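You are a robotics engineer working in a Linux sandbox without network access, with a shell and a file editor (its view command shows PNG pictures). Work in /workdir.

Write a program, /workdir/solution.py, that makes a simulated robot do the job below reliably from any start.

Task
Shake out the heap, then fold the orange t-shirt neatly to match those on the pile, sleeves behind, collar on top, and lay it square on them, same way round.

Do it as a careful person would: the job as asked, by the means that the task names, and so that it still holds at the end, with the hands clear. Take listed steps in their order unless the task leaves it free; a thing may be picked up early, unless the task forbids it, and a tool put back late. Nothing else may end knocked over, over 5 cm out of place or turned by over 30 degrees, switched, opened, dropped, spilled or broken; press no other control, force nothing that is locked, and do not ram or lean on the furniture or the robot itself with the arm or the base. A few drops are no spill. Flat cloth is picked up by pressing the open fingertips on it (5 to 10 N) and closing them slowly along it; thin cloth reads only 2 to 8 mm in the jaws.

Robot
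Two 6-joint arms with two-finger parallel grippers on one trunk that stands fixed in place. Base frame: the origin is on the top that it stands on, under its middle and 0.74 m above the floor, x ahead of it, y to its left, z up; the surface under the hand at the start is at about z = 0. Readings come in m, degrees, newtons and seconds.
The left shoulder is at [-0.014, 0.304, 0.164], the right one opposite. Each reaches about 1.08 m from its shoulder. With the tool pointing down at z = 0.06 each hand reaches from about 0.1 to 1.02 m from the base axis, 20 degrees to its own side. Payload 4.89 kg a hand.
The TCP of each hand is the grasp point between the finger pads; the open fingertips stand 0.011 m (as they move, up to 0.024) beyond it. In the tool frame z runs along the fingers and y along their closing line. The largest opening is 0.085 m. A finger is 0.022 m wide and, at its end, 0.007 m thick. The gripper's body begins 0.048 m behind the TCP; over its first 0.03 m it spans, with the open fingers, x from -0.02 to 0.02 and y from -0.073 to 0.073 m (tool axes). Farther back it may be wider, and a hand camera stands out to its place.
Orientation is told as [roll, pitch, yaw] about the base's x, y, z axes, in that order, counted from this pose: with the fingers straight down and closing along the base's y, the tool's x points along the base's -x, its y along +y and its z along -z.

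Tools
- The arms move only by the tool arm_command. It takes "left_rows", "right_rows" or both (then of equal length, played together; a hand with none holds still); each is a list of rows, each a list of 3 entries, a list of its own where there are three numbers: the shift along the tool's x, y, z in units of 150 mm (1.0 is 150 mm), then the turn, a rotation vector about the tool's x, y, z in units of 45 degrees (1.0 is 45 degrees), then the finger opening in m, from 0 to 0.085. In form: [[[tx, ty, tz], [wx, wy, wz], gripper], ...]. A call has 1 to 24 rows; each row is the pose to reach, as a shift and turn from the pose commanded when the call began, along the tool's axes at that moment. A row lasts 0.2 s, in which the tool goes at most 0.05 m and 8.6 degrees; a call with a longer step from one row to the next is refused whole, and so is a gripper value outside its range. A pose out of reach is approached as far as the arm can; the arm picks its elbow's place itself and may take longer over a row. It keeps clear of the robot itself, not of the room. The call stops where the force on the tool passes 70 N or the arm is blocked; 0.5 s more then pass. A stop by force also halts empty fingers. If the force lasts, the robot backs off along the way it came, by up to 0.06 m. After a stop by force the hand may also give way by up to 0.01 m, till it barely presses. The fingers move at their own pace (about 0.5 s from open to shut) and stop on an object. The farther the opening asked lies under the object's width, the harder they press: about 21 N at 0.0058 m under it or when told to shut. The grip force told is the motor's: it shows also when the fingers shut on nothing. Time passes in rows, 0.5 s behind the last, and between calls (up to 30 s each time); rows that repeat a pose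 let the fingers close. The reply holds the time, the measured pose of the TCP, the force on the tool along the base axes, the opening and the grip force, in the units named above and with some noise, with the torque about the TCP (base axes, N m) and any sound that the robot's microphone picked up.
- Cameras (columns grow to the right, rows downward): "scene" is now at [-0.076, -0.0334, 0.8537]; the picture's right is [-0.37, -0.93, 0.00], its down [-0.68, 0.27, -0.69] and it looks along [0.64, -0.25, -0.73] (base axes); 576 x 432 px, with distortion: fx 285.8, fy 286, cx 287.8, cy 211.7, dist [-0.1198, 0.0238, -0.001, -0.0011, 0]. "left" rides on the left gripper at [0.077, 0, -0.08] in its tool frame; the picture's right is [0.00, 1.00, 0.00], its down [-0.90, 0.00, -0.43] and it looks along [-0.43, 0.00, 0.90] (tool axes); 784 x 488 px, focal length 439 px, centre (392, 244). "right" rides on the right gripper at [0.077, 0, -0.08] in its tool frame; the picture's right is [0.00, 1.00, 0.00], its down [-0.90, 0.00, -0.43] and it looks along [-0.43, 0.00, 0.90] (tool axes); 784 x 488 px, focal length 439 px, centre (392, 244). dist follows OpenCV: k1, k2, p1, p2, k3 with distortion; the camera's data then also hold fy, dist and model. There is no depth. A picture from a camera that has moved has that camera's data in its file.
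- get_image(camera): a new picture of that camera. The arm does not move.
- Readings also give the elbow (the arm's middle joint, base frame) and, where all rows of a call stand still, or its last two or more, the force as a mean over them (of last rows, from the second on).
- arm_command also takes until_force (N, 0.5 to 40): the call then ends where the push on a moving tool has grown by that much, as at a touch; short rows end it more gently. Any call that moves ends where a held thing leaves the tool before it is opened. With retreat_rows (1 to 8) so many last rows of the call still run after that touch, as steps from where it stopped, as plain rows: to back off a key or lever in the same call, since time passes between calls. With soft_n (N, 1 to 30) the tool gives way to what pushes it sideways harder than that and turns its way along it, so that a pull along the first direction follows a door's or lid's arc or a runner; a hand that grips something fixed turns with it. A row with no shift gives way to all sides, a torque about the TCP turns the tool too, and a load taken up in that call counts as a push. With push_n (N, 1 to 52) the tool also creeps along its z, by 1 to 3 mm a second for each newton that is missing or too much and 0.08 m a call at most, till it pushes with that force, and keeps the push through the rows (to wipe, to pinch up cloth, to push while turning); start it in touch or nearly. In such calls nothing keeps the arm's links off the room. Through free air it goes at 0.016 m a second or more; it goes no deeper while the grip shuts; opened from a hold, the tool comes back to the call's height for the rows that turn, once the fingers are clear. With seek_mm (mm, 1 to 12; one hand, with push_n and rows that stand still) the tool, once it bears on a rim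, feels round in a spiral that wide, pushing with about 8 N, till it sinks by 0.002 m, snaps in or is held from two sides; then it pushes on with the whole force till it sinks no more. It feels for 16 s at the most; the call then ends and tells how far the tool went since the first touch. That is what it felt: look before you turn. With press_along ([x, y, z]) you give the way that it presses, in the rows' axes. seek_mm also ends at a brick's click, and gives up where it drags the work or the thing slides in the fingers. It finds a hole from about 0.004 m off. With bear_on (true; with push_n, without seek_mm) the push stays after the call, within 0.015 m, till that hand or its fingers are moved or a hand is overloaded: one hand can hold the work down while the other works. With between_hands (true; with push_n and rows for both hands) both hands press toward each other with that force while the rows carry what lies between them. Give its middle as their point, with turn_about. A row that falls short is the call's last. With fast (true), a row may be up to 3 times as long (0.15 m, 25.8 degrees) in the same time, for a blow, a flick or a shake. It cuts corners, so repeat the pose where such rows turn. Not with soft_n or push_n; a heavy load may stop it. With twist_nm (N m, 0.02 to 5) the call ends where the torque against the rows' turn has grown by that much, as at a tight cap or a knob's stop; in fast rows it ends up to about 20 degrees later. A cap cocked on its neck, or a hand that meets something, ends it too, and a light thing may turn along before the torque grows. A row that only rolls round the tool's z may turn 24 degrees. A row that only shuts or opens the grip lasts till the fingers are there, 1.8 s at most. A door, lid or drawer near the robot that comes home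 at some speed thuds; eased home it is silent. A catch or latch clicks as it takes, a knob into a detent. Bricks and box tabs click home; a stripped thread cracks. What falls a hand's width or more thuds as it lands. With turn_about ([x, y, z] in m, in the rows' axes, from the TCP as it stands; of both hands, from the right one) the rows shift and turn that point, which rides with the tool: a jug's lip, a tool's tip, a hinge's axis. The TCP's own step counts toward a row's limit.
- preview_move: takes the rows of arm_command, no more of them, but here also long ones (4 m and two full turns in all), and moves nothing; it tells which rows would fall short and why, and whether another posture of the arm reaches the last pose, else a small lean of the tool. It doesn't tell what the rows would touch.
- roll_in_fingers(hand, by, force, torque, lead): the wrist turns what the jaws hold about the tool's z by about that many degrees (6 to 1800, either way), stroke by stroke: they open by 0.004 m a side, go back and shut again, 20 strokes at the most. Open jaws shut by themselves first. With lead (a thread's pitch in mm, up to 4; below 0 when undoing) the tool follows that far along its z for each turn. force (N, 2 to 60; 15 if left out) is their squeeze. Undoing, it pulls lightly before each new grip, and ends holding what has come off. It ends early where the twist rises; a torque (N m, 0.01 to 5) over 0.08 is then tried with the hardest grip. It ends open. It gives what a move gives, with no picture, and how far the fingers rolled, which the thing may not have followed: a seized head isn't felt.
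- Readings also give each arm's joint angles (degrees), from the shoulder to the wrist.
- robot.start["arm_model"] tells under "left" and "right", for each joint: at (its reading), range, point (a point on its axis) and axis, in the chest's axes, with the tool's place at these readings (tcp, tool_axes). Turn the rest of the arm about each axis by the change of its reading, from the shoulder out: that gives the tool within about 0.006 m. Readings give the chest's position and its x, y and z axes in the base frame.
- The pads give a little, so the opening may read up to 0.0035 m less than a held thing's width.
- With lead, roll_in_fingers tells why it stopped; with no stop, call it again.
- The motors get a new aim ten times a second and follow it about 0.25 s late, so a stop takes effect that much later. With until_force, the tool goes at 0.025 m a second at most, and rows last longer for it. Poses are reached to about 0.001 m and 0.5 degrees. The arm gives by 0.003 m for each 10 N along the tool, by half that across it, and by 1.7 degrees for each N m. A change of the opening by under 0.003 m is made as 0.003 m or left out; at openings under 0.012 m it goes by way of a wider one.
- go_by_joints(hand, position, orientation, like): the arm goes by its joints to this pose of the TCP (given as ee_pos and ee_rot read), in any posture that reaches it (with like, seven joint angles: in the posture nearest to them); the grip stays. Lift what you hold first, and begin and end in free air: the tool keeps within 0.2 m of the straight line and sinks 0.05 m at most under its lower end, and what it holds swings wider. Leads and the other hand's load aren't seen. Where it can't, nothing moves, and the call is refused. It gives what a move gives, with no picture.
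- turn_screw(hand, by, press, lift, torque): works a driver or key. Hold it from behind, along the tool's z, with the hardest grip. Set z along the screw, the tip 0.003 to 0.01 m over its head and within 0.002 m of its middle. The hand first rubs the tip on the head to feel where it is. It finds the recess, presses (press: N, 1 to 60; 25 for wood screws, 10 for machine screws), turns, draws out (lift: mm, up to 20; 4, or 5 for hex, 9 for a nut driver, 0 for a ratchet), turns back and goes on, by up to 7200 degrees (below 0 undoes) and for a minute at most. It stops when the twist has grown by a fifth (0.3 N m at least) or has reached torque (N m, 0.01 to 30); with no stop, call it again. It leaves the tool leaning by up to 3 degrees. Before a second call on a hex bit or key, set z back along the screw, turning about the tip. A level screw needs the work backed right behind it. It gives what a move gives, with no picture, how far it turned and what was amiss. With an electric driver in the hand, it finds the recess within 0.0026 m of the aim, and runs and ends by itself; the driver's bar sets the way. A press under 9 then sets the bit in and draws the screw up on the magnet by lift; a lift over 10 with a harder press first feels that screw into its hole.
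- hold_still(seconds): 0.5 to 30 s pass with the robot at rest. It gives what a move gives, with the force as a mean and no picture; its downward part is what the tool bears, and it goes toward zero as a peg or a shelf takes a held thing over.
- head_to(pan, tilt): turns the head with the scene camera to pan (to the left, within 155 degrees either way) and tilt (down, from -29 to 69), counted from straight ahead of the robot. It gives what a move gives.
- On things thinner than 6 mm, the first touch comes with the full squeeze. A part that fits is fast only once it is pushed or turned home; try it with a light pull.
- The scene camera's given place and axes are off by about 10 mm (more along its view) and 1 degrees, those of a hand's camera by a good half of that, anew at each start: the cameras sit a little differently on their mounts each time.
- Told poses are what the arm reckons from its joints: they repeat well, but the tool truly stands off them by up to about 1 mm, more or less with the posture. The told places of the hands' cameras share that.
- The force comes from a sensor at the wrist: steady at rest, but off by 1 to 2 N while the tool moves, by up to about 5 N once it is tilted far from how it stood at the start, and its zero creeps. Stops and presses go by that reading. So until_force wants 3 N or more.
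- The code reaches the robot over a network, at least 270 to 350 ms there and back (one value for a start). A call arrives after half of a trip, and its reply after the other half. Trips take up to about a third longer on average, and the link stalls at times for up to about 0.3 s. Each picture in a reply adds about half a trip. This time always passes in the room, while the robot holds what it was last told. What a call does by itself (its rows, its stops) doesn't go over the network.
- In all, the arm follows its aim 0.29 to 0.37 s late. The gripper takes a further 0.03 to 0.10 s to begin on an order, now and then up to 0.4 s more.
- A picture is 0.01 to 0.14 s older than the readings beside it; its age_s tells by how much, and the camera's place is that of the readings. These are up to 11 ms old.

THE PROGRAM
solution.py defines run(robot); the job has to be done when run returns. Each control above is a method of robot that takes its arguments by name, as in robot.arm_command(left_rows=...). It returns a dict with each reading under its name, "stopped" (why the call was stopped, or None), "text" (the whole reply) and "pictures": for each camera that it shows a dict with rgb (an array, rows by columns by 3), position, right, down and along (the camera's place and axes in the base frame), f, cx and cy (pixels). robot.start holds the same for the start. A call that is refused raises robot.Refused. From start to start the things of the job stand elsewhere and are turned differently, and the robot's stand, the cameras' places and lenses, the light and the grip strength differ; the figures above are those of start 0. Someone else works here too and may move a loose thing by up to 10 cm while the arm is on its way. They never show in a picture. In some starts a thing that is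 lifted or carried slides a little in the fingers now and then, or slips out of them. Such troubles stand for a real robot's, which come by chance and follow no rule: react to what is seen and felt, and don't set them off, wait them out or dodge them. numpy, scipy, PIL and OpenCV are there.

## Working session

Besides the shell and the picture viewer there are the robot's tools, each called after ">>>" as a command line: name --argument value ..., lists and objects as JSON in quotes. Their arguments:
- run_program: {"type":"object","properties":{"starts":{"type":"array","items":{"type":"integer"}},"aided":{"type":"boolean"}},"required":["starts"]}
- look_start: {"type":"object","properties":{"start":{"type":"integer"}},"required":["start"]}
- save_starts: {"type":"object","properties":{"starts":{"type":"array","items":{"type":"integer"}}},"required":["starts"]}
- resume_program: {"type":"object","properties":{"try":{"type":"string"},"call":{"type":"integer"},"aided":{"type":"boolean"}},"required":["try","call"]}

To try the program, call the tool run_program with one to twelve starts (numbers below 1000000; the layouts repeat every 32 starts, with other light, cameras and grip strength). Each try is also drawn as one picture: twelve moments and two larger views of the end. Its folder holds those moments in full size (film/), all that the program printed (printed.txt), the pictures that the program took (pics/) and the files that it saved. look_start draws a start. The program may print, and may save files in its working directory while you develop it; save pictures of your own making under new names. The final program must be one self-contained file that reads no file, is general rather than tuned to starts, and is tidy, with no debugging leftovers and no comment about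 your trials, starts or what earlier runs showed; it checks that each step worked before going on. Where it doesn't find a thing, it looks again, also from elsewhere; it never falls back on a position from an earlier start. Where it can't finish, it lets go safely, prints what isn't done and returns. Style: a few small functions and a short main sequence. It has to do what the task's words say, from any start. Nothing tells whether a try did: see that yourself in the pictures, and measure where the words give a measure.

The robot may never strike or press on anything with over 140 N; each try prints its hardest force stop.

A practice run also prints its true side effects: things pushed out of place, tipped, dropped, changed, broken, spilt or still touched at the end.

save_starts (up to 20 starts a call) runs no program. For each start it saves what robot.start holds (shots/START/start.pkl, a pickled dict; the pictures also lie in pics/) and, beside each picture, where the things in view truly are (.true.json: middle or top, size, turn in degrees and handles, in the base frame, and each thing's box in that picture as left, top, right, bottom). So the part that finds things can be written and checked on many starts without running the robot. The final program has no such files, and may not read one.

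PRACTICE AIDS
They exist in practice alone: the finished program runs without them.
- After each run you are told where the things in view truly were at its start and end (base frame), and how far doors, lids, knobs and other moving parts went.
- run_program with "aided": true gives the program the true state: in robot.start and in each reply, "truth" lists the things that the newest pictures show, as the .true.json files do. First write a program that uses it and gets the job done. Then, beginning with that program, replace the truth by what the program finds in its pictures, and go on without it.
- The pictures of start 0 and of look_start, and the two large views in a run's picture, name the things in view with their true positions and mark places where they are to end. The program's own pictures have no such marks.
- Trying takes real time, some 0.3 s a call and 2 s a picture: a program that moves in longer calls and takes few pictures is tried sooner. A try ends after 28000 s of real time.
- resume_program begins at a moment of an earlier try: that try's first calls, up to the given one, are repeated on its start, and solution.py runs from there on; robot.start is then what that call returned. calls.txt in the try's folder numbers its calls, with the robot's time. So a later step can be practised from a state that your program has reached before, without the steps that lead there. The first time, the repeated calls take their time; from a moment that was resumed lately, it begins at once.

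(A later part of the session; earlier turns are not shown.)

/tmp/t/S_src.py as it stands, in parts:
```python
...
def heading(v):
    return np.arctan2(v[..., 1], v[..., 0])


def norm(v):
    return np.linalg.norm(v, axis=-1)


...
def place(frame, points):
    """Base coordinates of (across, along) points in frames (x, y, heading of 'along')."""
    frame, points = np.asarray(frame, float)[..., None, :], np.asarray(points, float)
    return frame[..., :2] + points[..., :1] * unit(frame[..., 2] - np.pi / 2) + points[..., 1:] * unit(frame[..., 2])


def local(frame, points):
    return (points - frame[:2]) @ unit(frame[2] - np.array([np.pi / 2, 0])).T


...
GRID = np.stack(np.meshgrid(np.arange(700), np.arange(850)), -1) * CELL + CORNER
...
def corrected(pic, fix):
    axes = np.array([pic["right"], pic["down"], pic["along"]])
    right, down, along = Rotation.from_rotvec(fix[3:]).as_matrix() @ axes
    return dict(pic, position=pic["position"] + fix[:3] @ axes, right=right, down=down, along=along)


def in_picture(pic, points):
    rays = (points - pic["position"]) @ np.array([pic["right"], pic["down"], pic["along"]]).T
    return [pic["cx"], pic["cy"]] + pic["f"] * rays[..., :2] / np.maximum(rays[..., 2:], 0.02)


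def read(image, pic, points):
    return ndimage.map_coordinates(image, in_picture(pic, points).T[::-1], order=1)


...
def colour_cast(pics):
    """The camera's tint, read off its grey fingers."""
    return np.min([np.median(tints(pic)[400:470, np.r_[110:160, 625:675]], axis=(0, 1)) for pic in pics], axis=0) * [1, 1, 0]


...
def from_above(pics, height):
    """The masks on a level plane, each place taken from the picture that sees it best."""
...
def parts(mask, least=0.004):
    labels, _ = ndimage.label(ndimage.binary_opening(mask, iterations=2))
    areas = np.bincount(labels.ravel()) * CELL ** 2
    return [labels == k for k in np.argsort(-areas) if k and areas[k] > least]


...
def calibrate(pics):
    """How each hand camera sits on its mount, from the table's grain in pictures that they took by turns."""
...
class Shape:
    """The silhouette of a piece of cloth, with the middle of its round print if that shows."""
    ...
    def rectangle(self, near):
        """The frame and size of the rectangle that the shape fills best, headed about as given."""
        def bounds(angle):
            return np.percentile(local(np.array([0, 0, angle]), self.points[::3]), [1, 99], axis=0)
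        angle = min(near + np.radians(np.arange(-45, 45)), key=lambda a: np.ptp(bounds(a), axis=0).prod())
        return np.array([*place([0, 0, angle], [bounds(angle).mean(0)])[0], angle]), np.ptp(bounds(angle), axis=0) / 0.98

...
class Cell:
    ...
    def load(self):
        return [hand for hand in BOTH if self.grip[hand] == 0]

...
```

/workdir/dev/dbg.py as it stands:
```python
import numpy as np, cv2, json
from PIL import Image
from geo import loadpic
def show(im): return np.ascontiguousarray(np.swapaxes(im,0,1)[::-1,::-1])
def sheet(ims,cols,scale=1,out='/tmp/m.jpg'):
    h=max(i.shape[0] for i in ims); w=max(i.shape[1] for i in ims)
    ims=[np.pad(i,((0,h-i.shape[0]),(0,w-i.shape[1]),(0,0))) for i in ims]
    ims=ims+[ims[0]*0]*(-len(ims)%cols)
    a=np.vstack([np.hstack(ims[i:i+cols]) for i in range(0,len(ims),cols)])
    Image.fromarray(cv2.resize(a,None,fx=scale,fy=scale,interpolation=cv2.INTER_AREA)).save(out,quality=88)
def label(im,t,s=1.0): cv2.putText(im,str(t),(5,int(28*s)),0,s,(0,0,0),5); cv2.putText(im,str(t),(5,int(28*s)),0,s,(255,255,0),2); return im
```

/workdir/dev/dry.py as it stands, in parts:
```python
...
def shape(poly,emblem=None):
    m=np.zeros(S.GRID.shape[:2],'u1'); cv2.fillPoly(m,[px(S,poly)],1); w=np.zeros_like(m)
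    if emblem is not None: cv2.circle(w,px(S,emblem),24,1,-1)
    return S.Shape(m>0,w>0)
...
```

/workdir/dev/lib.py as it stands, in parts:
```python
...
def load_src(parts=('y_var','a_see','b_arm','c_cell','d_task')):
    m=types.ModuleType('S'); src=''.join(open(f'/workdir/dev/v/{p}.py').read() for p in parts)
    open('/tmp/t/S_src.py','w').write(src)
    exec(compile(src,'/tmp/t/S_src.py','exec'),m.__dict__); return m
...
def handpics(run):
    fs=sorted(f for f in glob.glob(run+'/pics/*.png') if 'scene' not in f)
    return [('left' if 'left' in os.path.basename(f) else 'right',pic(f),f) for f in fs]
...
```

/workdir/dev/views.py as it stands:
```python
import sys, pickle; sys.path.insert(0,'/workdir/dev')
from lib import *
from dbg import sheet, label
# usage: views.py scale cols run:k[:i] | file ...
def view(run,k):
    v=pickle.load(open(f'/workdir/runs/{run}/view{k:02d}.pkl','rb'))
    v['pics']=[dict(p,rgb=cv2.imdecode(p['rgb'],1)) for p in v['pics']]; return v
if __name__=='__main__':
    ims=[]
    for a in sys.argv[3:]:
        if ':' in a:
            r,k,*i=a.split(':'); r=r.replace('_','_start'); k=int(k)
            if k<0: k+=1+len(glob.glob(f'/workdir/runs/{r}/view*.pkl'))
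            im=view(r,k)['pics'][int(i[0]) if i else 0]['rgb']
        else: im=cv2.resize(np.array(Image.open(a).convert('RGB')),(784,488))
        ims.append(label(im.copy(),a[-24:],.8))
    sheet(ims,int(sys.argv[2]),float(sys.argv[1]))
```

>>> run_program --starts '[800,801,802,807,818,829,806,813,817,820,826,828]'

```text
start 800: the program ran to its end; ended at 234 s after 80 calls; force stops 0; side effects: none; picture: runs/018_start800/film.png
truly, at the start (base frame, m): orange t-shirt middle [0.45, -0.391, 0.002], its own corners (two of the hem, then the upper outer ends) [[0.502, -0.705, 0.002], [0.762, -0.449, 0.003], [0.557, -0.109, 0.003], [0.165, -0.494, 0.003]], the middle of its top edge [0.293, -0.232, 0.002], 100% lying open; folded orange t-shirt middle [0.253, 0.147, 0.031], turned 135.0 degrees; folded orange t-shirt middle [0.249, 0.139, 0.01], turned 132.0 degrees
truly, at the end (base frame, m): orange t-shirt middle [0.253, 0.141, 0.053], its own corners (two of the hem, then the upper outer ends) [[0.235, 0.012, 0.046], [0.154, 0.11, 0.052], [0.241, 0.059, 0.062], [0.192, 0.15, 0.053]], the middle of its top edge [0.174, 0.043, 0.028], 29% lying open; folded orange t-shirt middle [0.253, 0.147, 0.031], turned 135.0 degrees
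The shirt lies folded on the pile.

start 801: the program ran to its end; ended at 1224 s after 370 calls; force stops 1, the hardest at 70 N; side effects: none; picture: runs/018_start801/film.png
truly, at the start (base frame, m): orange t-shirt middle [0.456, -0.384, 0.002], its own corners (two of the hem, then the upper outer ends) [[0.507, -0.697, 0.002], [0.768, -0.442, 0.003], [0.564, -0.101, 0.003], [0.171, -0.485, 0.003]], the middle of its top edge [0.3, -0.223, 0.002], 100% lying open; folded orange t-shirt middle [0.248, 0.115, 0.031], turned 140.0 degrees; folded orange t-shirt middle [0.245, 0.101, 0.01], turned 137.0 degrees
truly, at the end (base frame, m): orange t-shirt middle [0.257, 0.122, 0.055], its own corners (two of the hem, then the upper outer ends) [[0.225, -0.012, 0.058], [0.134, 0.066, 0.056], [0.269, 0.055, 0.058], [0.208, 0.128, 0.05]], the middle of its top edge [0.185, 0.035, 0.054], 25% lying open; folded orange t-shirt middle [0.248, 0.115, 0.031], turned 140.0 degrees; folded orange t-shirt middle [0.245, 0.101, 0.01], turned 137.0 degrees
This attempt failed: the hands did not get down to the shirt.
Looking again: the fingers found no cloth.
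Looking again: a hand met something.
The shirt lies folded on the pile.

start 802: the program ran to its end; ended at 243 s after 91 calls; force stops 0; side effects: none; picture: runs/018_start802/film.png
truly, at the start (base frame, m): orange t-shirt middle [0.452, -0.32, 0.002], its own corners (two of the hem, then the upper outer ends) [[0.504, -0.633, 0.002], [0.764, -0.377, 0.003], [0.559, -0.037, 0.003], [0.167, -0.422, 0.003]], the middle of its top edge [0.295, -0.16, 0.002], 100% lying open; folded orange t-shirt middle [0.257, 0.182, 0.031], turned 142.0 degrees; folded orange t-shirt middle [0.256, 0.166, 0.01], turned 140.0 degrees
truly, at the end (base frame, m): orange t-shirt middle [0.283, 0.177, 0.054], its own corners (two of the hem, then the upper outer ends) [[0.293, 0.066, 0.043], [0.195, 0.128, 0.05], [0.288, 0.125, 0.054], [0.218, 0.186, 0.047]], the middle of its top edge [0.188, 0.078, 0.039], 30% lying open; folded orange t-shirt middle [0.257, 0.182, 0.031], turned 142.0 degrees; folded orange t-shirt middle [0.256, 0.166, 0.01], turned 140.0 degrees
The shirt lies folded on the pile.

start 807: the program ran to its end; ended at 502 s after 162 calls; force stops 0; side effects: none; picture: runs/018_start807/film.png
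truly, at the start (base frame, m): orange t-shirt middle [0.463, -0.3, 0.002], its own corners (two of the hem, then the upper outer ends) [[0.52, -0.613, 0.002], [0.776, -0.353, 0.003], [0.566, -0.016, 0.003], [0.18, -0.407, 0.003]], the middle of its top edge [0.304, -0.143, 0.002], 100% lying open
truly, at the end (base frame, m): orange t-shirt middle [0.276, 0.202, 0.053], its own corners (two of the hem, then the upper outer ends) [[0.202, 0.087, 0.048], [0.132, 0.165, 0.054], [0.282, 0.153, 0.05], [0.22, 0.223, 0.058]], the middle of its top edge [0.208, 0.116, 0.049], 28% lying open; folded orange t-shirt middle [0.265, 0.192, 0.031], turned 134.0 degrees; folded orange t-shirt middle [0.261, 0.185, 0.01], turned 131.0 degrees
This attempt failed: the shirt did not come down flat.
The shirt lies folded on the pile.

start 818: the program ran to its end; ended at 236 s after 82 calls; force stops 0; side effects: none; picture: runs/018_start818/film.png
truly, at the start (base frame, m): orange t-shirt middle [0.462, -0.304, 0.002], its own corners (two of the hem, then the upper outer ends) [[0.509, -0.618, 0.002], [0.773, -0.367, 0.003], [0.573, -0.023, 0.003], [0.176, -0.402, 0.003]], the middle of its top edge [0.307, -0.142, 0.002], 100% lying open; folded orange t-shirt middle [0.252, 0.199, 0.031], turned 132.0 degrees; folded orange t-shirt middle [0.246, 0.192, 0.01], turned 129.0 degrees
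truly, at the end (base frame, m): orange t-shirt middle [0.252, 0.205, 0.052], its own corners (two of the hem, then the upper outer ends) [[0.197, 0.093, 0.051], [0.103, 0.209, 0.026], [0.254, 0.162, 0.048], [0.182, 0.212, 0.052]], the middle of its top edge [0.151, 0.143, 0.048], 30% lying open; folded orange t-shirt middle [0.252, 0.199, 0.031], turned 132.0 degrees; folded orange t-shirt middle [0.246, 0.192, 0.01], turned 129.0 degrees
The shirt lies folded on the pile.

start 829: the program ran to its end; ended at 226 s after 78 calls; force stops 0; side effects: none; picture: runs/018_start829/film.png
truly, at the start (base frame, m): orange t-shirt middle [0.482, -0.283, 0.002], its own corners (two of the hem, then the upper outer ends) [[0.537, -0.595, 0.002], [0.795, -0.338, 0.003], [0.587, 0.001, 0.003], [0.199, -0.387, 0.003]], the middle of its top edge [0.324, -0.124, 0.002], 100% lying open; folded orange t-shirt middle [0.278, 0.168, 0.031], turned 134.0 degrees; folded orange t-shirt middle [0.273, 0.161, 0.01], turned 131.0 degrees
truly, at the end (base frame, m): orange t-shirt middle [0.296, 0.174, 0.056], its own corners (two of the hem, then the upper outer ends) [[0.243, 0.056, 0.051], [0.185, 0.115, 0.05], [0.326, 0.127, 0.053], [0.226, 0.183, 0.066]], the middle of its top edge [0.207, 0.09, 0.051], 24% lying open; folded orange t-shirt middle [0.278, 0.168, 0.031], turned 134.0 degrees; folded orange t-shirt middle [0.273, 0.161, 0.01], turned 131.0 degrees
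The shirt lies folded on the pile.

start 806: the program ran to its end; ended at 589 s after 187 calls; force stops 0; side effects: none; picture: runs/018_start806/film.png
truly, at the start (base frame, m): orange t-shirt middle [0.456, -0.112, 0.035], its own corners (two of the hem, then the upper outer ends) [[0.394, -0.164, 0.002], [0.438, -0.099, 0.002], [0.536, -0.168, 0.001], [0.361, -0.102, 0.004]], the middle of its top edge [0.55, -0.094, 0.001], 17% lying open; folded orange t-shirt middle [0.213, 0.223, 0.031], turned 131.0 degrees; folded orange t-shirt middle [0.206, 0.217, 0.01], turned 128.0 degrees
truly, at the end (base frame, m): orange t-shirt middle [0.214, 0.229, 0.053], its own corners (two of the hem, then the upper outer ends) [[0.162, 0.111, 0.043], [0.064, 0.254, 0.029], [0.207, 0.176, 0.051], [0.171, 0.25, 0.057]], the middle of its top edge [0.111, 0.157, 0.042], 29% lying open; folded orange t-shirt middle [0.206, 0.217, 0.01], turned 128.0 degrees
The shirt lies folded on the pile.

start 813: the program ran to its end; ended at 567 s after 180 calls; force stops 0; side effects: none; picture: runs/018_start813/film.png
truly, at the start (base frame, m): orange t-shirt middle [0.478, -0.162, 0.038], its own corners (two of the hem, then the upper outer ends) [[0.423, -0.125, 0.002], [0.476, -0.135, 0.002], [0.558, -0.234, 0.001], [0.417, -0.204, 0.001]], the middle of its top edge [0.5, -0.197, 0.052], 16% lying open; folded orange t-shirt middle [0.271, 0.189, 0.031], turned 134.0 degrees; folded orange t-shirt middle [0.266, 0.181, 0.01], turned 132.0 degrees
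truly, at the end (base frame, m): orange t-shirt middle [0.27, 0.196, 0.053], its own corners (two of the hem, then the upper outer ends) [[0.228, 0.071, 0.048], [0.127, 0.169, 0.048], [0.271, 0.134, 0.053], [0.214, 0.209, 0.062]], the middle of its top edge [0.177, 0.12, 0.049], 28% lying open; folded orange t-shirt middle [0.271, 0.189, 0.031], turned 134.0 degrees; folded orange t-shirt middle [0.266, 0.181, 0.01], turned 132.0 degrees
The shirt lies folded on the pile.

start 817: the program ran to its end; ended at 1243 s after 361 calls; force stops 0; side effects: none; picture: runs/018_start817/film.png
truly, at the start (base frame, m): orange t-shirt middle [0.377, -0.318, 0.035], its own corners (two of the hem, then the upper outer ends) [[0.458, -0.325, 0.002], [0.381, -0.34, 0.002], [0.36, -0.222, 0.001], [0.437, -0.393, 0.004]], the middle of its top edge [0.298, -0.264, 0.001], 17% lying open; folded orange t-shirt middle [0.452, 0.127, 0.031], turned 95.0 degrees; folded orange t-shirt middle [0.44, 0.119, 0.01], turned 92.0 degrees
truly, at the end (base frame, m): orange t-shirt middle [0.451, 0.132, 0.055], its own corners (two of the hem, then the upper outer ends) [[0.343, 0.036, 0.05], [0.35, 0.187, 0.049], [0.405, 0.082, 0.058], [0.391, 0.154, 0.056]], the middle of its top edge [0.328, 0.148, 0.037], 28% lying open; folded orange t-shirt middle [0.453, 0.127, 0.031], turned 94.0 degrees; folded orange t-shirt middle [0.441, 0.12, 0.01], turned 92.0 degrees
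The shirt lies folded on the pile.

start 820: the program ran to its end; ended at 628 s after 193 calls; force stops 0; side effects: none; picture: runs/018_start820/film.png
truly, at the start (base frame, m): orange t-shirt middle [0.54, -0.191, 0.038], its own corners (two of the hem, then the upper outer ends) [[0.595, -0.229, 0.002], [0.542, -0.218, 0.002], [0.46, -0.119, 0.001], [0.601, -0.149, 0.001]], the middle of its top edge [0.518, -0.156, 0.052], 16% lying open; folded orange t-shirt middle [0.277, 0.172, 0.031], turned 129.0 degrees; folded orange t-shirt middle [0.269, 0.167, 0.01], turned 127.0 degrees
truly, at the end (base frame, m): orange t-shirt middle [0.272, 0.184, 0.054], its own corners (two of the hem, then the upper outer ends) [[0.223, 0.056, 0.046], [0.142, 0.177, 0.046], [0.267, 0.121, 0.054], [0.211, 0.211, 0.063]], the middle of its top edge [0.172, 0.108, 0.042], 28% lying open; folded orange t-shirt middle [0.277, 0.172, 0.031], turned 129.0 degrees; folded orange t-shirt middle [0.269, 0.167, 0.01], turned 127.0 degrees
The shirt lies folded on the pile.

start 826: the program ran to its end; ended at 484 s after 148 calls; force stops 0; side effects: none; picture: runs/018_start826/film.png
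truly, at the start (base frame, m): orange t-shirt middle [0.343, -0.252, 0.035], its own corners (two of the hem, then the upper outer ends) [[0.262, -0.245, 0.002], [0.339, -0.23, 0.002], [0.36, -0.348, 0.001], [0.283, -0.177, 0.004]], the middle of its top edge [0.422, -0.306, 0.001], 17% lying open; folded orange t-shirt middle [0.413, 0.165, 0.031], turned 86.0 degrees; folded orange t-shirt middle [0.404, 0.166, 0.01], turned 83.0 degrees
truly, at the end (base frame, m): orange t-shirt middle [0.431, 0.17, 0.055], its own corners (two of the hem, then the upper outer ends) [[0.276, 0.097, 0.05], [0.332, 0.249, 0.043], [0.381, 0.128, 0.046], [0.429, 0.218, 0.071]], the middle of its top edge [0.323, 0.183, 0.057], 28% lying open; folded orange t-shirt middle [0.413, 0.165, 0.031], turned 86.0 degrees; folded orange t-shirt middle [0.404, 0.166, 0.01], turned 83.0 degrees
The shirt lies folded on the pile.

start 828: the program ran to its end; ended at 392 s after 130 calls; force stops 0; side effects: none; picture: runs/018_start828/film.png
truly, at the start (base frame, m): orange t-shirt middle [0.478, -0.162, 0.038], its own corners (two of the hem, then the upper outer ends) [[0.423, -0.125, 0.002], [0.476, -0.135, 0.002], [0.558, -0.234, 0.001], [0.417, -0.204, 0.001]], the middle of its top edge [0.5, -0.197, 0.052], 16% lying open; folded orange t-shirt middle [0.278, 0.183, 0.031], turned 141.0 degrees; folded orange t-shirt middle [0.276, 0.168, 0.01], turned 138.0 degrees
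truly, at the end (base frame, m): orange t-shirt middle [0.282, 0.192, 0.055], its own corners (two of the hem, then the upper outer ends) [[0.271, 0.047, 0.05], [0.154, 0.156, 0.048], [0.28, 0.132, 0.055], [0.234, 0.226, 0.05]], the middle of its top edge [0.204, 0.106, 0.05], 28% lying open; folded orange t-shirt middle [0.278, 0.183, 0.031], turned 141.0 degrees; folded orange t-shirt middle [0.276, 0.168, 0.01], turned 138.0 degrees
The shirt lies folded on the pile.
```

```bash
cd /workdir; cmp solution.py dev/final018.py && echo same; ls runs/018_start800 runs/018_start800/pics | head -60; cat dev/lib.py | sed -n 8,40p; cat dev/strips.py | head -20; tail -5 runs/018_start800/calls.txt | cut -c1-250
```

```text
same
runs/018_start800:
calls.txt
film
film.png
pics
printed.txt
solution.py

runs/018_start800/pics:
000_left.json
000_left.png
000_right.json
000_right.png
000_scene.json
000_scene.png
002_left.json
002_left.png
003_right.json
003_right.png
006_left.json
006_left.png
007_right.json
007_right.png
010_left.json
010_left.png
011_right.json
011_right.png
014_left.json
014_left.png
016_left.json
016_left.png
017_right.json
017_right.png
021_right.json
021_right.png
024_right.json
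024_right.png
028_left.json
028_left.png
029_right.json
029_right.png
044_left.json
044_left.png
045_right.json
045_right.png
048_left.json
048_left.png
049_right.json
049_right.png
062_left.json
062_left.png
063_right.json
063_right.png
067_left.json
067_left.png
068_right.json
068_right.png
084_left.json
084_left.png
087_left.json
def pic(path):
    d=json.load(open(path[:-4]+'.json')); d={k:np.array(v) if isinstance(v,list) else v for k,v in d.items()}
    d['rgb']=np.array(Image.open(path).convert('RGB')); return d
def handpics(run):
    fs=sorted(f for f in glob.glob(run+'/pics/*.png') if 'scene' not in f)
    return [('left' if 'left' in os.path.basename(f) else 'right',pic(f),f) for f in fs]
import cv2
def rgb_top(S, pics, height):
    GRID=S.GRID; best = np.zeros(GRID.shape[:2]); out = np.zeros((*best.shape, 3), 'u1')
    for pic in pics:
        rays = np.dstack([GRID, np.full(best.shape, height)]) - pic['position']; d = np.maximum(rays @ pic['along'], 1e-3)
        u, v = ((pic[c] + pic['f'] * (rays @ pic[x]) / d).astype('f4') for c, x in (('cx', 'right'), ('cy', 'down')))
        w = cv2.remap(S.colours(pic)[3].astype('f4'), u, v, 1) / (1 + S.norm(rays[..., :2]))
        out[w > best] = cv2.remap(pic['rgb'], u, v, 1)[w > best]; best = np.maximum(best, w)
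    return out
def px(S,p): return np.round((np.asarray(p)-S.CORNER)/S.CELL).astype('i4')
import sys; sys.path.insert(0,'/workdir/dev')
from views import *
S=load_src(); np.set_printoptions(precision=3,suppress=True,linewidth=200)
def shape(v):
    m=np.unpackbits(v['mask'])[:850*700].reshape(850,700)>0; s=S.Shape(m,np.zeros_like(m)); s.emblem=v['emblem']; return s
if __name__=='__main__':
  for a in sys.argv[1:]:
    r,k=a.split(':'); s=shape(view(r.replace('_','_start'),int(k)))
    o=S.whole(S.FOLDED_SIDE,S.FOLDED_SIDE) if s.area<.12 else S.whole(S.OPEN_SIDE,S.FOLDED_SIDE,1)
    sh,f=s.match(o,np.radians(np.arange(0,360,5)))
    if s.area>.12 and sh<.8: sh,f=s.match(S.whole(S.OPEN_SIDE,S.FOLDED_SIDE,-1),np.radians(np.arange(0,360,5)))
    p=S.local(f,s.points); e=np.array([np.percentile(p[abs(p[:,1]-b)<.01,0],[0,100]) for b in (.03,.15,.25,.35,.44)])
    top=p[p[:,1]>p[:,1].max()-.012]
    print(a,round(sh,2),'edges',e.T[0],e.T[1],'w',np.diff(e).ravel(),'len',p[:,1].min().round(3),p[:,1].max().round(3),'neck',top[:,0].min().round(3),top[:,0].max().round(3))
76 225.7 s arm_command
77 227.0 s arm_command
78 229.2 s arm_command
79 233.4 s arm_command
80 233.8 s get_image
```

```bash
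cd /workdir; cat runs/018_start801/printed.txt; cut -c1-170 runs/018_start801/calls.txt | sed -n '40,150p'
```

```text
This attempt failed: the hands did not get down to the shirt.
Looking again: the fingers found no cloth.
Looking again: a hand met something.
The shirt lies folded on the pile.
40 130.1 s get_image
41 132.3 s arm_command
42 138.3 s arm_command
43 141.3 s arm_command
44 143.0 s hold_still
45 145.2 s arm_command
46 147.0 s arm_command
47 149.7 s arm_command
48 155.6 s arm_command
49 157.4 s arm_command
50 157.8 s get_image
51 158.4 s get_image
52 169.0 s arm_command
53 169.3 s get_image
54 170.1 s get_image
55 173.9 s arm_command
56 175.1 s arm_command
57 176.3 s arm_command
58 182.4 s arm_command
59 184.8 s arm_command
60 185.4 s get_image
61 186.0 s get_image
62 193.3 s arm_command
63 193.7 s get_image
64 195.7 s arm_command
65 197.2 s arm_command
66 202.4 s arm_command
67 205.2 s arm_command
68 211.0 s arm_command
69 212.8 s arm_command
70 215.0 s arm_command
71 219.3 s arm_command
72 219.7 s get_image
73 220.2 s get_image
74 228.6 s arm_command
75 230.4 s arm_command
76 230.7 s get_image
77 232.6 s arm_command
78 234.2 s arm_command
79 239.5 s arm_command
80 241.8 s arm_command
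81 247.6 s arm_command
82 249.1 s arm_command
83 251.4 s arm_command
84 257.2 s arm_command
85 259.0 s arm_command
86 259.4 s get_image
87 259.9 s get_image
88 273.0 s arm_command
89 273.4 s get_image
90 274.0 s get_image
91 275.9 s arm_command
92 278.3 s arm_command
93 282.5 s arm_command
94 286.1 s arm_command
95 287.4 s arm_command
96 289.4 s arm_command
97 295.2 s arm_command
98 296.8 s arm_command
99 299.1 s arm_command
100 305.0 s arm_command
101 305.3 s get_image
102 305.8 s get_image
103 329.5 s arm_command
104 333.7 s arm_command
105 334.1 s get_image
106 334.8 s get_image
107 337.1 s arm_command
108 339.4 s arm_command
109 341.9 s arm_command
110 343.1 s arm_command
111 346.3 s arm_command
112 348.8 s arm_command
113 349.9 s arm_command
114 352.6 s arm_command
115 354.8 s arm_command
116 357.3 s arm_command
117 363.2 s arm_command
118 368.2 s arm_command
119 368.6 s get_image
120 369.1 s get_image
121 394.2 s arm_command
122 399.2 s arm_command
123 399.5 s get_image
124 400.3 s get_image
125 402.8 s arm_command
126 405.2 s arm_command
127 407.6 s arm_command
128 408.8 s arm_command
129 410.9 s arm_command
130 413.4 s arm_command
131 414.6 s arm_command
132 417.0 s arm_command
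133 422.8 s arm_command
134 424.2 s arm_command
135 426.8 s arm_command
136 428.1 s arm_command
137 430.1 s arm_command
138 435.9 s arm_command
139 437.3 s arm_command
140 439.6 s arm_command
141 445.4 s arm_command
142 450.4 s arm_command
143 450.8 s get_image
144 451.5 s get_image
145 474.6 s arm_command
146 479.7 s arm_command
147 480.1 s get_image
148 480.7 s get_image
149 483.7 s arm_command
150 489.7 s arm_command
```

```bash
cd /workdir; cat > dev/judge.py <<'EOF'
"""usage: judge.py batch -> measures the last picture of each try against the pile as it was seen earlier"""
import sys; sys.path.insert(0,'/workdir/dev')
from lib import *
from dbg import sheet,label
import pickle
S=load_src(); np.set_printoptions(precision=3,suppress=True,linewidth=220)
def prepared(run):
    ps=handpics(run); cache='/tmp/t/'+run.split('/')[-1]+'.fix'
    if os.path.exists(cache): cast,fix=pickle.load(open(cache,'rb'))
    else:
        first=[p for _,p,_ in ps[:8]]; cast=[S.colour_cast(first[h::2]) for h in (0,1)]
        fix=S.calibrate([dict(p,cast=cast[k%2]) for k,p in enumerate(first)]); pickle.dump((cast,fix),open(cache,'wb'))
    return [(f,S.corrected(dict(p,cast=cast[h=='right']),fix[int(h=='right')])) for h,p,f in ps]
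def shape_at(p,near,h):
    cloth,_,white,_=S.from_above([p],h); ms=S.parts(cloth&(S.norm(S.GRID-near)<.3))
    return S.Shape(min(ms,key=lambda m:S.norm(S.GRID[m]-near).mean()),white)
def foot(p): return (p['position']-p['along']*p['position'][2]/p['along'][2])[:2]
def top(p,f,h,res=.0008,w=.17):
    g=np.stack(np.meshgrid(np.arange(-w,w,res),np.arange(w,-w,-res)),-1); P=S.place(f,g.reshape(-1,2)).reshape(g.shape)
    out=cv2.remap(p['rgb'],S.in_picture(p,np.dstack([P,np.full(g.shape[:2],h)])).astype('f4'),None,1)
    to=lambda q: np.round((np.array(q)*[1,-1]+w)/res).astype('i4')
    cv2.rectangle(out,to([-.1075,-.122]),to([.1075,.122]),(0,0,255),1); return out
if __name__=='__main__':
    ims=[]
    for run in sorted(glob.glob(f'runs/{sys.argv[1]}_*')):
        ps=prepared(run); last=ps[-1][1]; near=foot(last)
        for f,p in ps[-2::-1]:
            if S.norm(foot(p)-near)<.05 and abs(p['position'][2]-last['position'][2])<.01 and p['along'][2]<-.97:
                s=shape_at(p,near,.031)
                if s.emblem is None: continue
                pile,size=s.rectangle(S.heading(s.emblem-s.centre))
                if abs(size-S.PACKET).max()<.03: break
        s=shape_at(last,pile[:2],.053); q=S.local(pile,s.points); res=[]
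        for ax,sg in ((0,-1),(0,1),(1,-1),(1,1)):
            prof=[(sg*q[abs(q[:,1-ax]-t)<.004,ax]).max(initial=0) for t in np.arange(-.08,.081,.01)]
            res.append((np.median(prof),(sg*q[:,ax]).max()))
        res=np.array(res); fr,sz=s.rectangle(pile[2])
        print(run[5:],'size',sz,'full',np.ptp(q,axis=0),'edge-pile',res[:,0]-[.1075,.1075,.122,.122],'out',res[:,1]-res[:,0],'emb',S.local(pile,s.emblem),'turn',np.degrees(fr[2]-pile[2]).round(),'fill',round(s.area/sz.prod(),2),flush=True)
        ims.append(label(top(last,pile,.056),f"{run.split('start')[1]} {sz[0]:.3f}x{sz[1]:.3f}",.7))
    sheet(ims,4,.9)
EOF
timeout 560 python3 dev/judge.py 018
```

```text
018_start800 size [0.209 0.242] full [0.218 0.25 ] edge-pile [-0.006 -0.001  0.002 -0.006] out [0.002 0.007 0.009 0.001] emb [-0.002  0.018] turn 2.0 fill 0.99
018_start801 size [0.202 0.226] full [0.21 0.24] edge-pile [-0.009 -0.006 -0.012 -0.008] out [0.005 0.006 0.006 0.011] emb [-0.003  0.051] turn 0.0 fill 0.98
018_start802 size [0.223 0.241] full [0.237 0.249] edge-pile [-0.008  0.015 -0.002 -0.002] out [0.008 0.007 0.006 0.003] emb [-0.002  0.034] turn 1.0 fill 0.97
018_start806 size [0.217 0.241] full [0.229 0.253] edge-pile [ 0.002 -0.006 -0.    -0.004] out [0.012 0.006 0.01  0.003] emb [0.003 0.031] turn -1.0 fill 0.97
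018_start807 size [0.21  0.233] full [0.219 0.247] edge-pile [-0.007 -0.001 -0.009 -0.004] out [0.002 0.009 0.007 0.008] emb [0.013 0.057] turn 2.0 fill 0.99
018_start813 size [0.217 0.232] full [0.226 0.246] edge-pile [ 0.005 -0.005 -0.005 -0.01 ] out [0.008 0.003 0.008 0.008] emb [-0.009  0.043] turn -1.0 fill 0.97
018_start817 size [0.21  0.241] full [0.219 0.253] edge-pile [ 0.001 -0.011 -0.001 -0.003] out [0.004 0.01  0.009 0.004] emb [-0.018  0.027] turn 0.0 fill 0.97
018_start818 size [0.23  0.237] full [0.244 0.25 ] edge-pile [ 0.009  0.003 -0.004 -0.001] out [0.008 0.008 0.01  0.001] emb [0.001 0.042] turn 1.0 fill 0.96
018_start820 size [0.214 0.241] full [0.224 0.255] edge-pile [-0.026  0.025 -0.002 -0.   ] out [0.008 0.002 0.01  0.004] emb [0.031 0.032] turn -5.0 fill 0.98
018_start826 size [0.234 0.21 ] full [0.276 0.305] edge-pile [-0.107  0.07  -0.122 -0.001] out [-0.001  0.099  0.05   0.134] emb [0.17  0.143] turn 42.0 fill 0.97
018_start828 size [0.231 0.219] full [0.248 0.229] edge-pile [-0.005 -0.041 -0.105  0.079] out [0.018 0.061 0.007 0.004] emb [0.038 0.104] turn 6.0 fill 0.95
018_start829 size [0.204 0.229] full [0.215 0.246] edge-pile [-0.01  -0.002 -0.014 -0.006] out [0.003 0.009 0.012 0.01 ] emb [-0.004  0.049] turn 3.0 fill 0.95
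```

View /tmp/m.jpg

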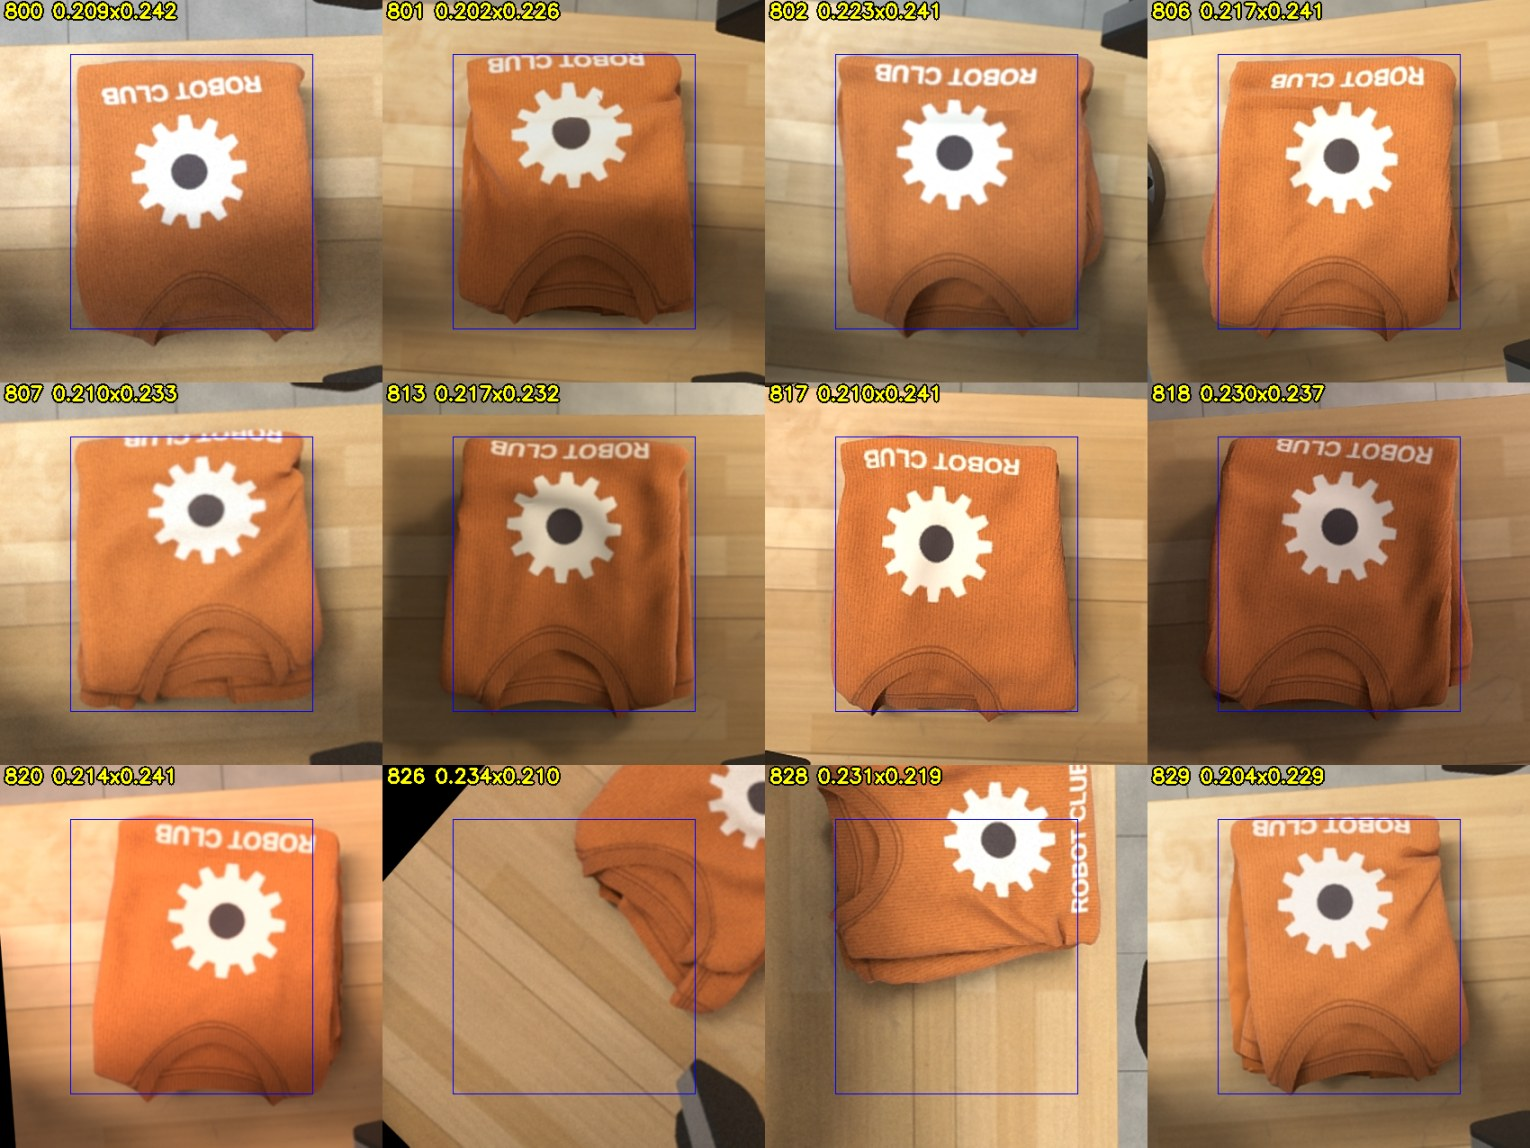

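```bash
cd /workdir; cat > /tmp/e.py <<'EOF'
s=open('/workdir/dev/judge.py').read()
a=s.index("        for f,p in ps[-2::-1]:"); b=s.index("        s=shape_at(last,pile[:2],.053)")
s=s[:a]+"        x,y,yaw=PILES[int(run.split('start')[1])%32]; pile=np.array([x,y,np.radians(yaw-90)])\n"+s[b:]
s=s.replace("if __name__","""PILES={0:(.253,.147,135),1:(.248,.115,140),2:(.257,.182,142),7:(.265,.192,134),18:(.252,.199,132),29:(.278,.168,134),6:(.213,.223,131),13:(.271,.189,134),
17:(.453,.127,94),20:(.277,.172,129),26:(.413,.165,86),28:(.278,.183,141),3:(.254,.175,137),4:(.269,.187,133),5:(.258,.186,146),8:(.24,.186,139),9:(.25,.109,137),
10:(.282,.173,129),14:(.244,.208,130),15:(.264,.185,141),22:(.29,.157,145),23:(.245,.207,132),16:(.518,.147,82)}
if __name__""")
open('/workdir/dev/judge.py','w').write(s)
EOF
python3 /tmp/e.py; timeout 560 python3 dev/judge.py 018
```

```text
018_start800 size [0.209 0.242] full [0.216 0.249] edge-pile [-0.006 -0.001  0.004 -0.006] out [0.004 0.004 0.007 0.   ] emb [-0.003  0.018] turn 1.0 fill 0.99
018_start801 size [0.202 0.226] full [0.21  0.239] edge-pile [-0.008 -0.007 -0.013 -0.008] out [0.006 0.005 0.006 0.009] emb [-0.002  0.052] turn -2.0 fill 0.98
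018_start802 size [0.223 0.241] full [0.235 0.249] edge-pile [-0.008  0.015 -0.002 -0.001] out [0.007 0.007 0.006 0.002] emb [-0.002  0.034] turn 0.0 fill 0.97
018_start806 size [0.216 0.241] full [0.232 0.253] edge-pile [ 0.005 -0.005 -0.002 -0.002] out [0.012 0.006 0.012 0.001] emb [0.004 0.032] turn -4.0 fill 0.97
018_start807 size [0.209 0.233] full [0.219 0.242] edge-pile [-0.004 -0.002 -0.008 -0.003] out [0.004 0.007 0.004 0.005] emb [0.013 0.057] turn 1.0 fill 0.99
018_start813 size [0.217 0.232] full [0.226 0.244] edge-pile [ 0.006 -0.007 -0.003 -0.014] out [0.008 0.005 0.008 0.009] emb [-0.012  0.04 ] turn 0.0 fill 0.97
018_start817 size [0.21  0.241] full [0.218 0.257] edge-pile [ 0.    -0.011  0.002 -0.005] out [0.007 0.007 0.009 0.006] emb [-0.017  0.026] turn -2.0 fill 0.97
018_start818 size [0.23  0.237] full [0.244 0.251] edge-pile [ 0.011  0.001 -0.002 -0.004] out [0.01  0.008 0.01  0.003] emb [-0.     0.041] turn 0.0 fill 0.96
018_start820 size [0.214 0.241] full [0.224 0.252] edge-pile [ 0.01  -0.012  0.002 -0.004] out [0.008 0.003 0.007 0.003] emb [-0.008  0.029] turn -3.0 fill 0.98
018_start826 size [0.209 0.236] full [0.215 0.267] edge-pile [ 0.001 -0.008 -0.011 -0.003] out [0.004 0.003 0.023 0.013] emb [-0.003  0.056] turn -3.0 fill 0.97
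018_start828 size [0.219 0.231] full [0.232 0.24 ] edge-pile [-0.001  0.001 -0.011 -0.002] out [0.011 0.006 0.006 0.003] emb [-0.005  0.038] turn 0.0 fill 0.95
018_start829 size [0.204 0.229] full [0.211 0.244] edge-pile [-0.008 -0.003 -0.013 -0.006] out [0.001 0.006 0.007 0.011] emb [-0.002  0.049] turn 0.0 fill 0.95
```

View /tmp/m.jpg

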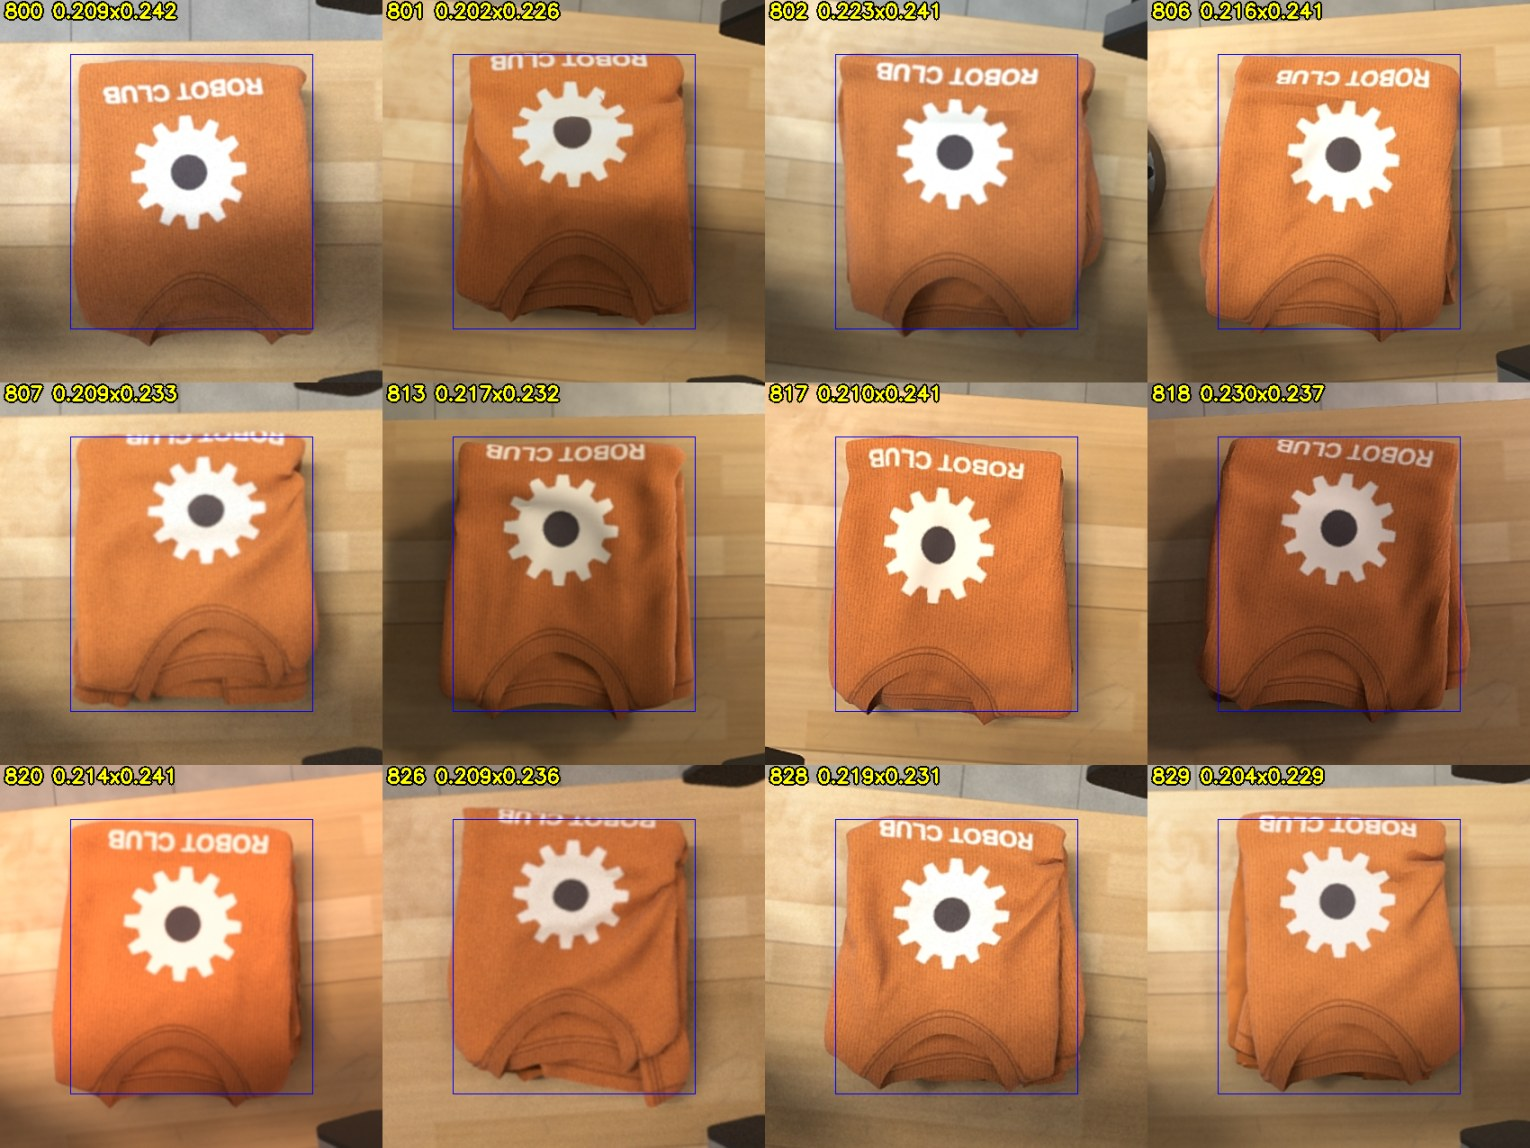

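```bash
cd /workdir; cmp solution.py dev/final018.py && echo same; wc -l solution.py; ls dev; ls | head -50
```

```text
same
1110 solution.py
base.py
cal.py
cal2.py
calcheck.py
colstats.py
crop.py
dbg.py
dry.py
e1.py
e2.py
e3.py
ed.py
fake.py
final018.py
finals.py
flare.py
foldpos.py
geo.py
halftest.py
judge.py
kin.py
layouts.pkl
leans.py
lg.sh
lib.py
maskview.py
mont.py
moves.sh
opentest.py
p_move.py
p_see.py
p_see2.py
probe.py
probe_data.pkl
replan.py
ropes.py
seq.py
states.py
stripcheck.py
strips.py
stripzoom.py
tops.py
v
v009
v010
v011
v012
v013
v014
v017
v018
views.py
build.sh
dev
final.sh
pics
runs
shots
solution.py
start0
```

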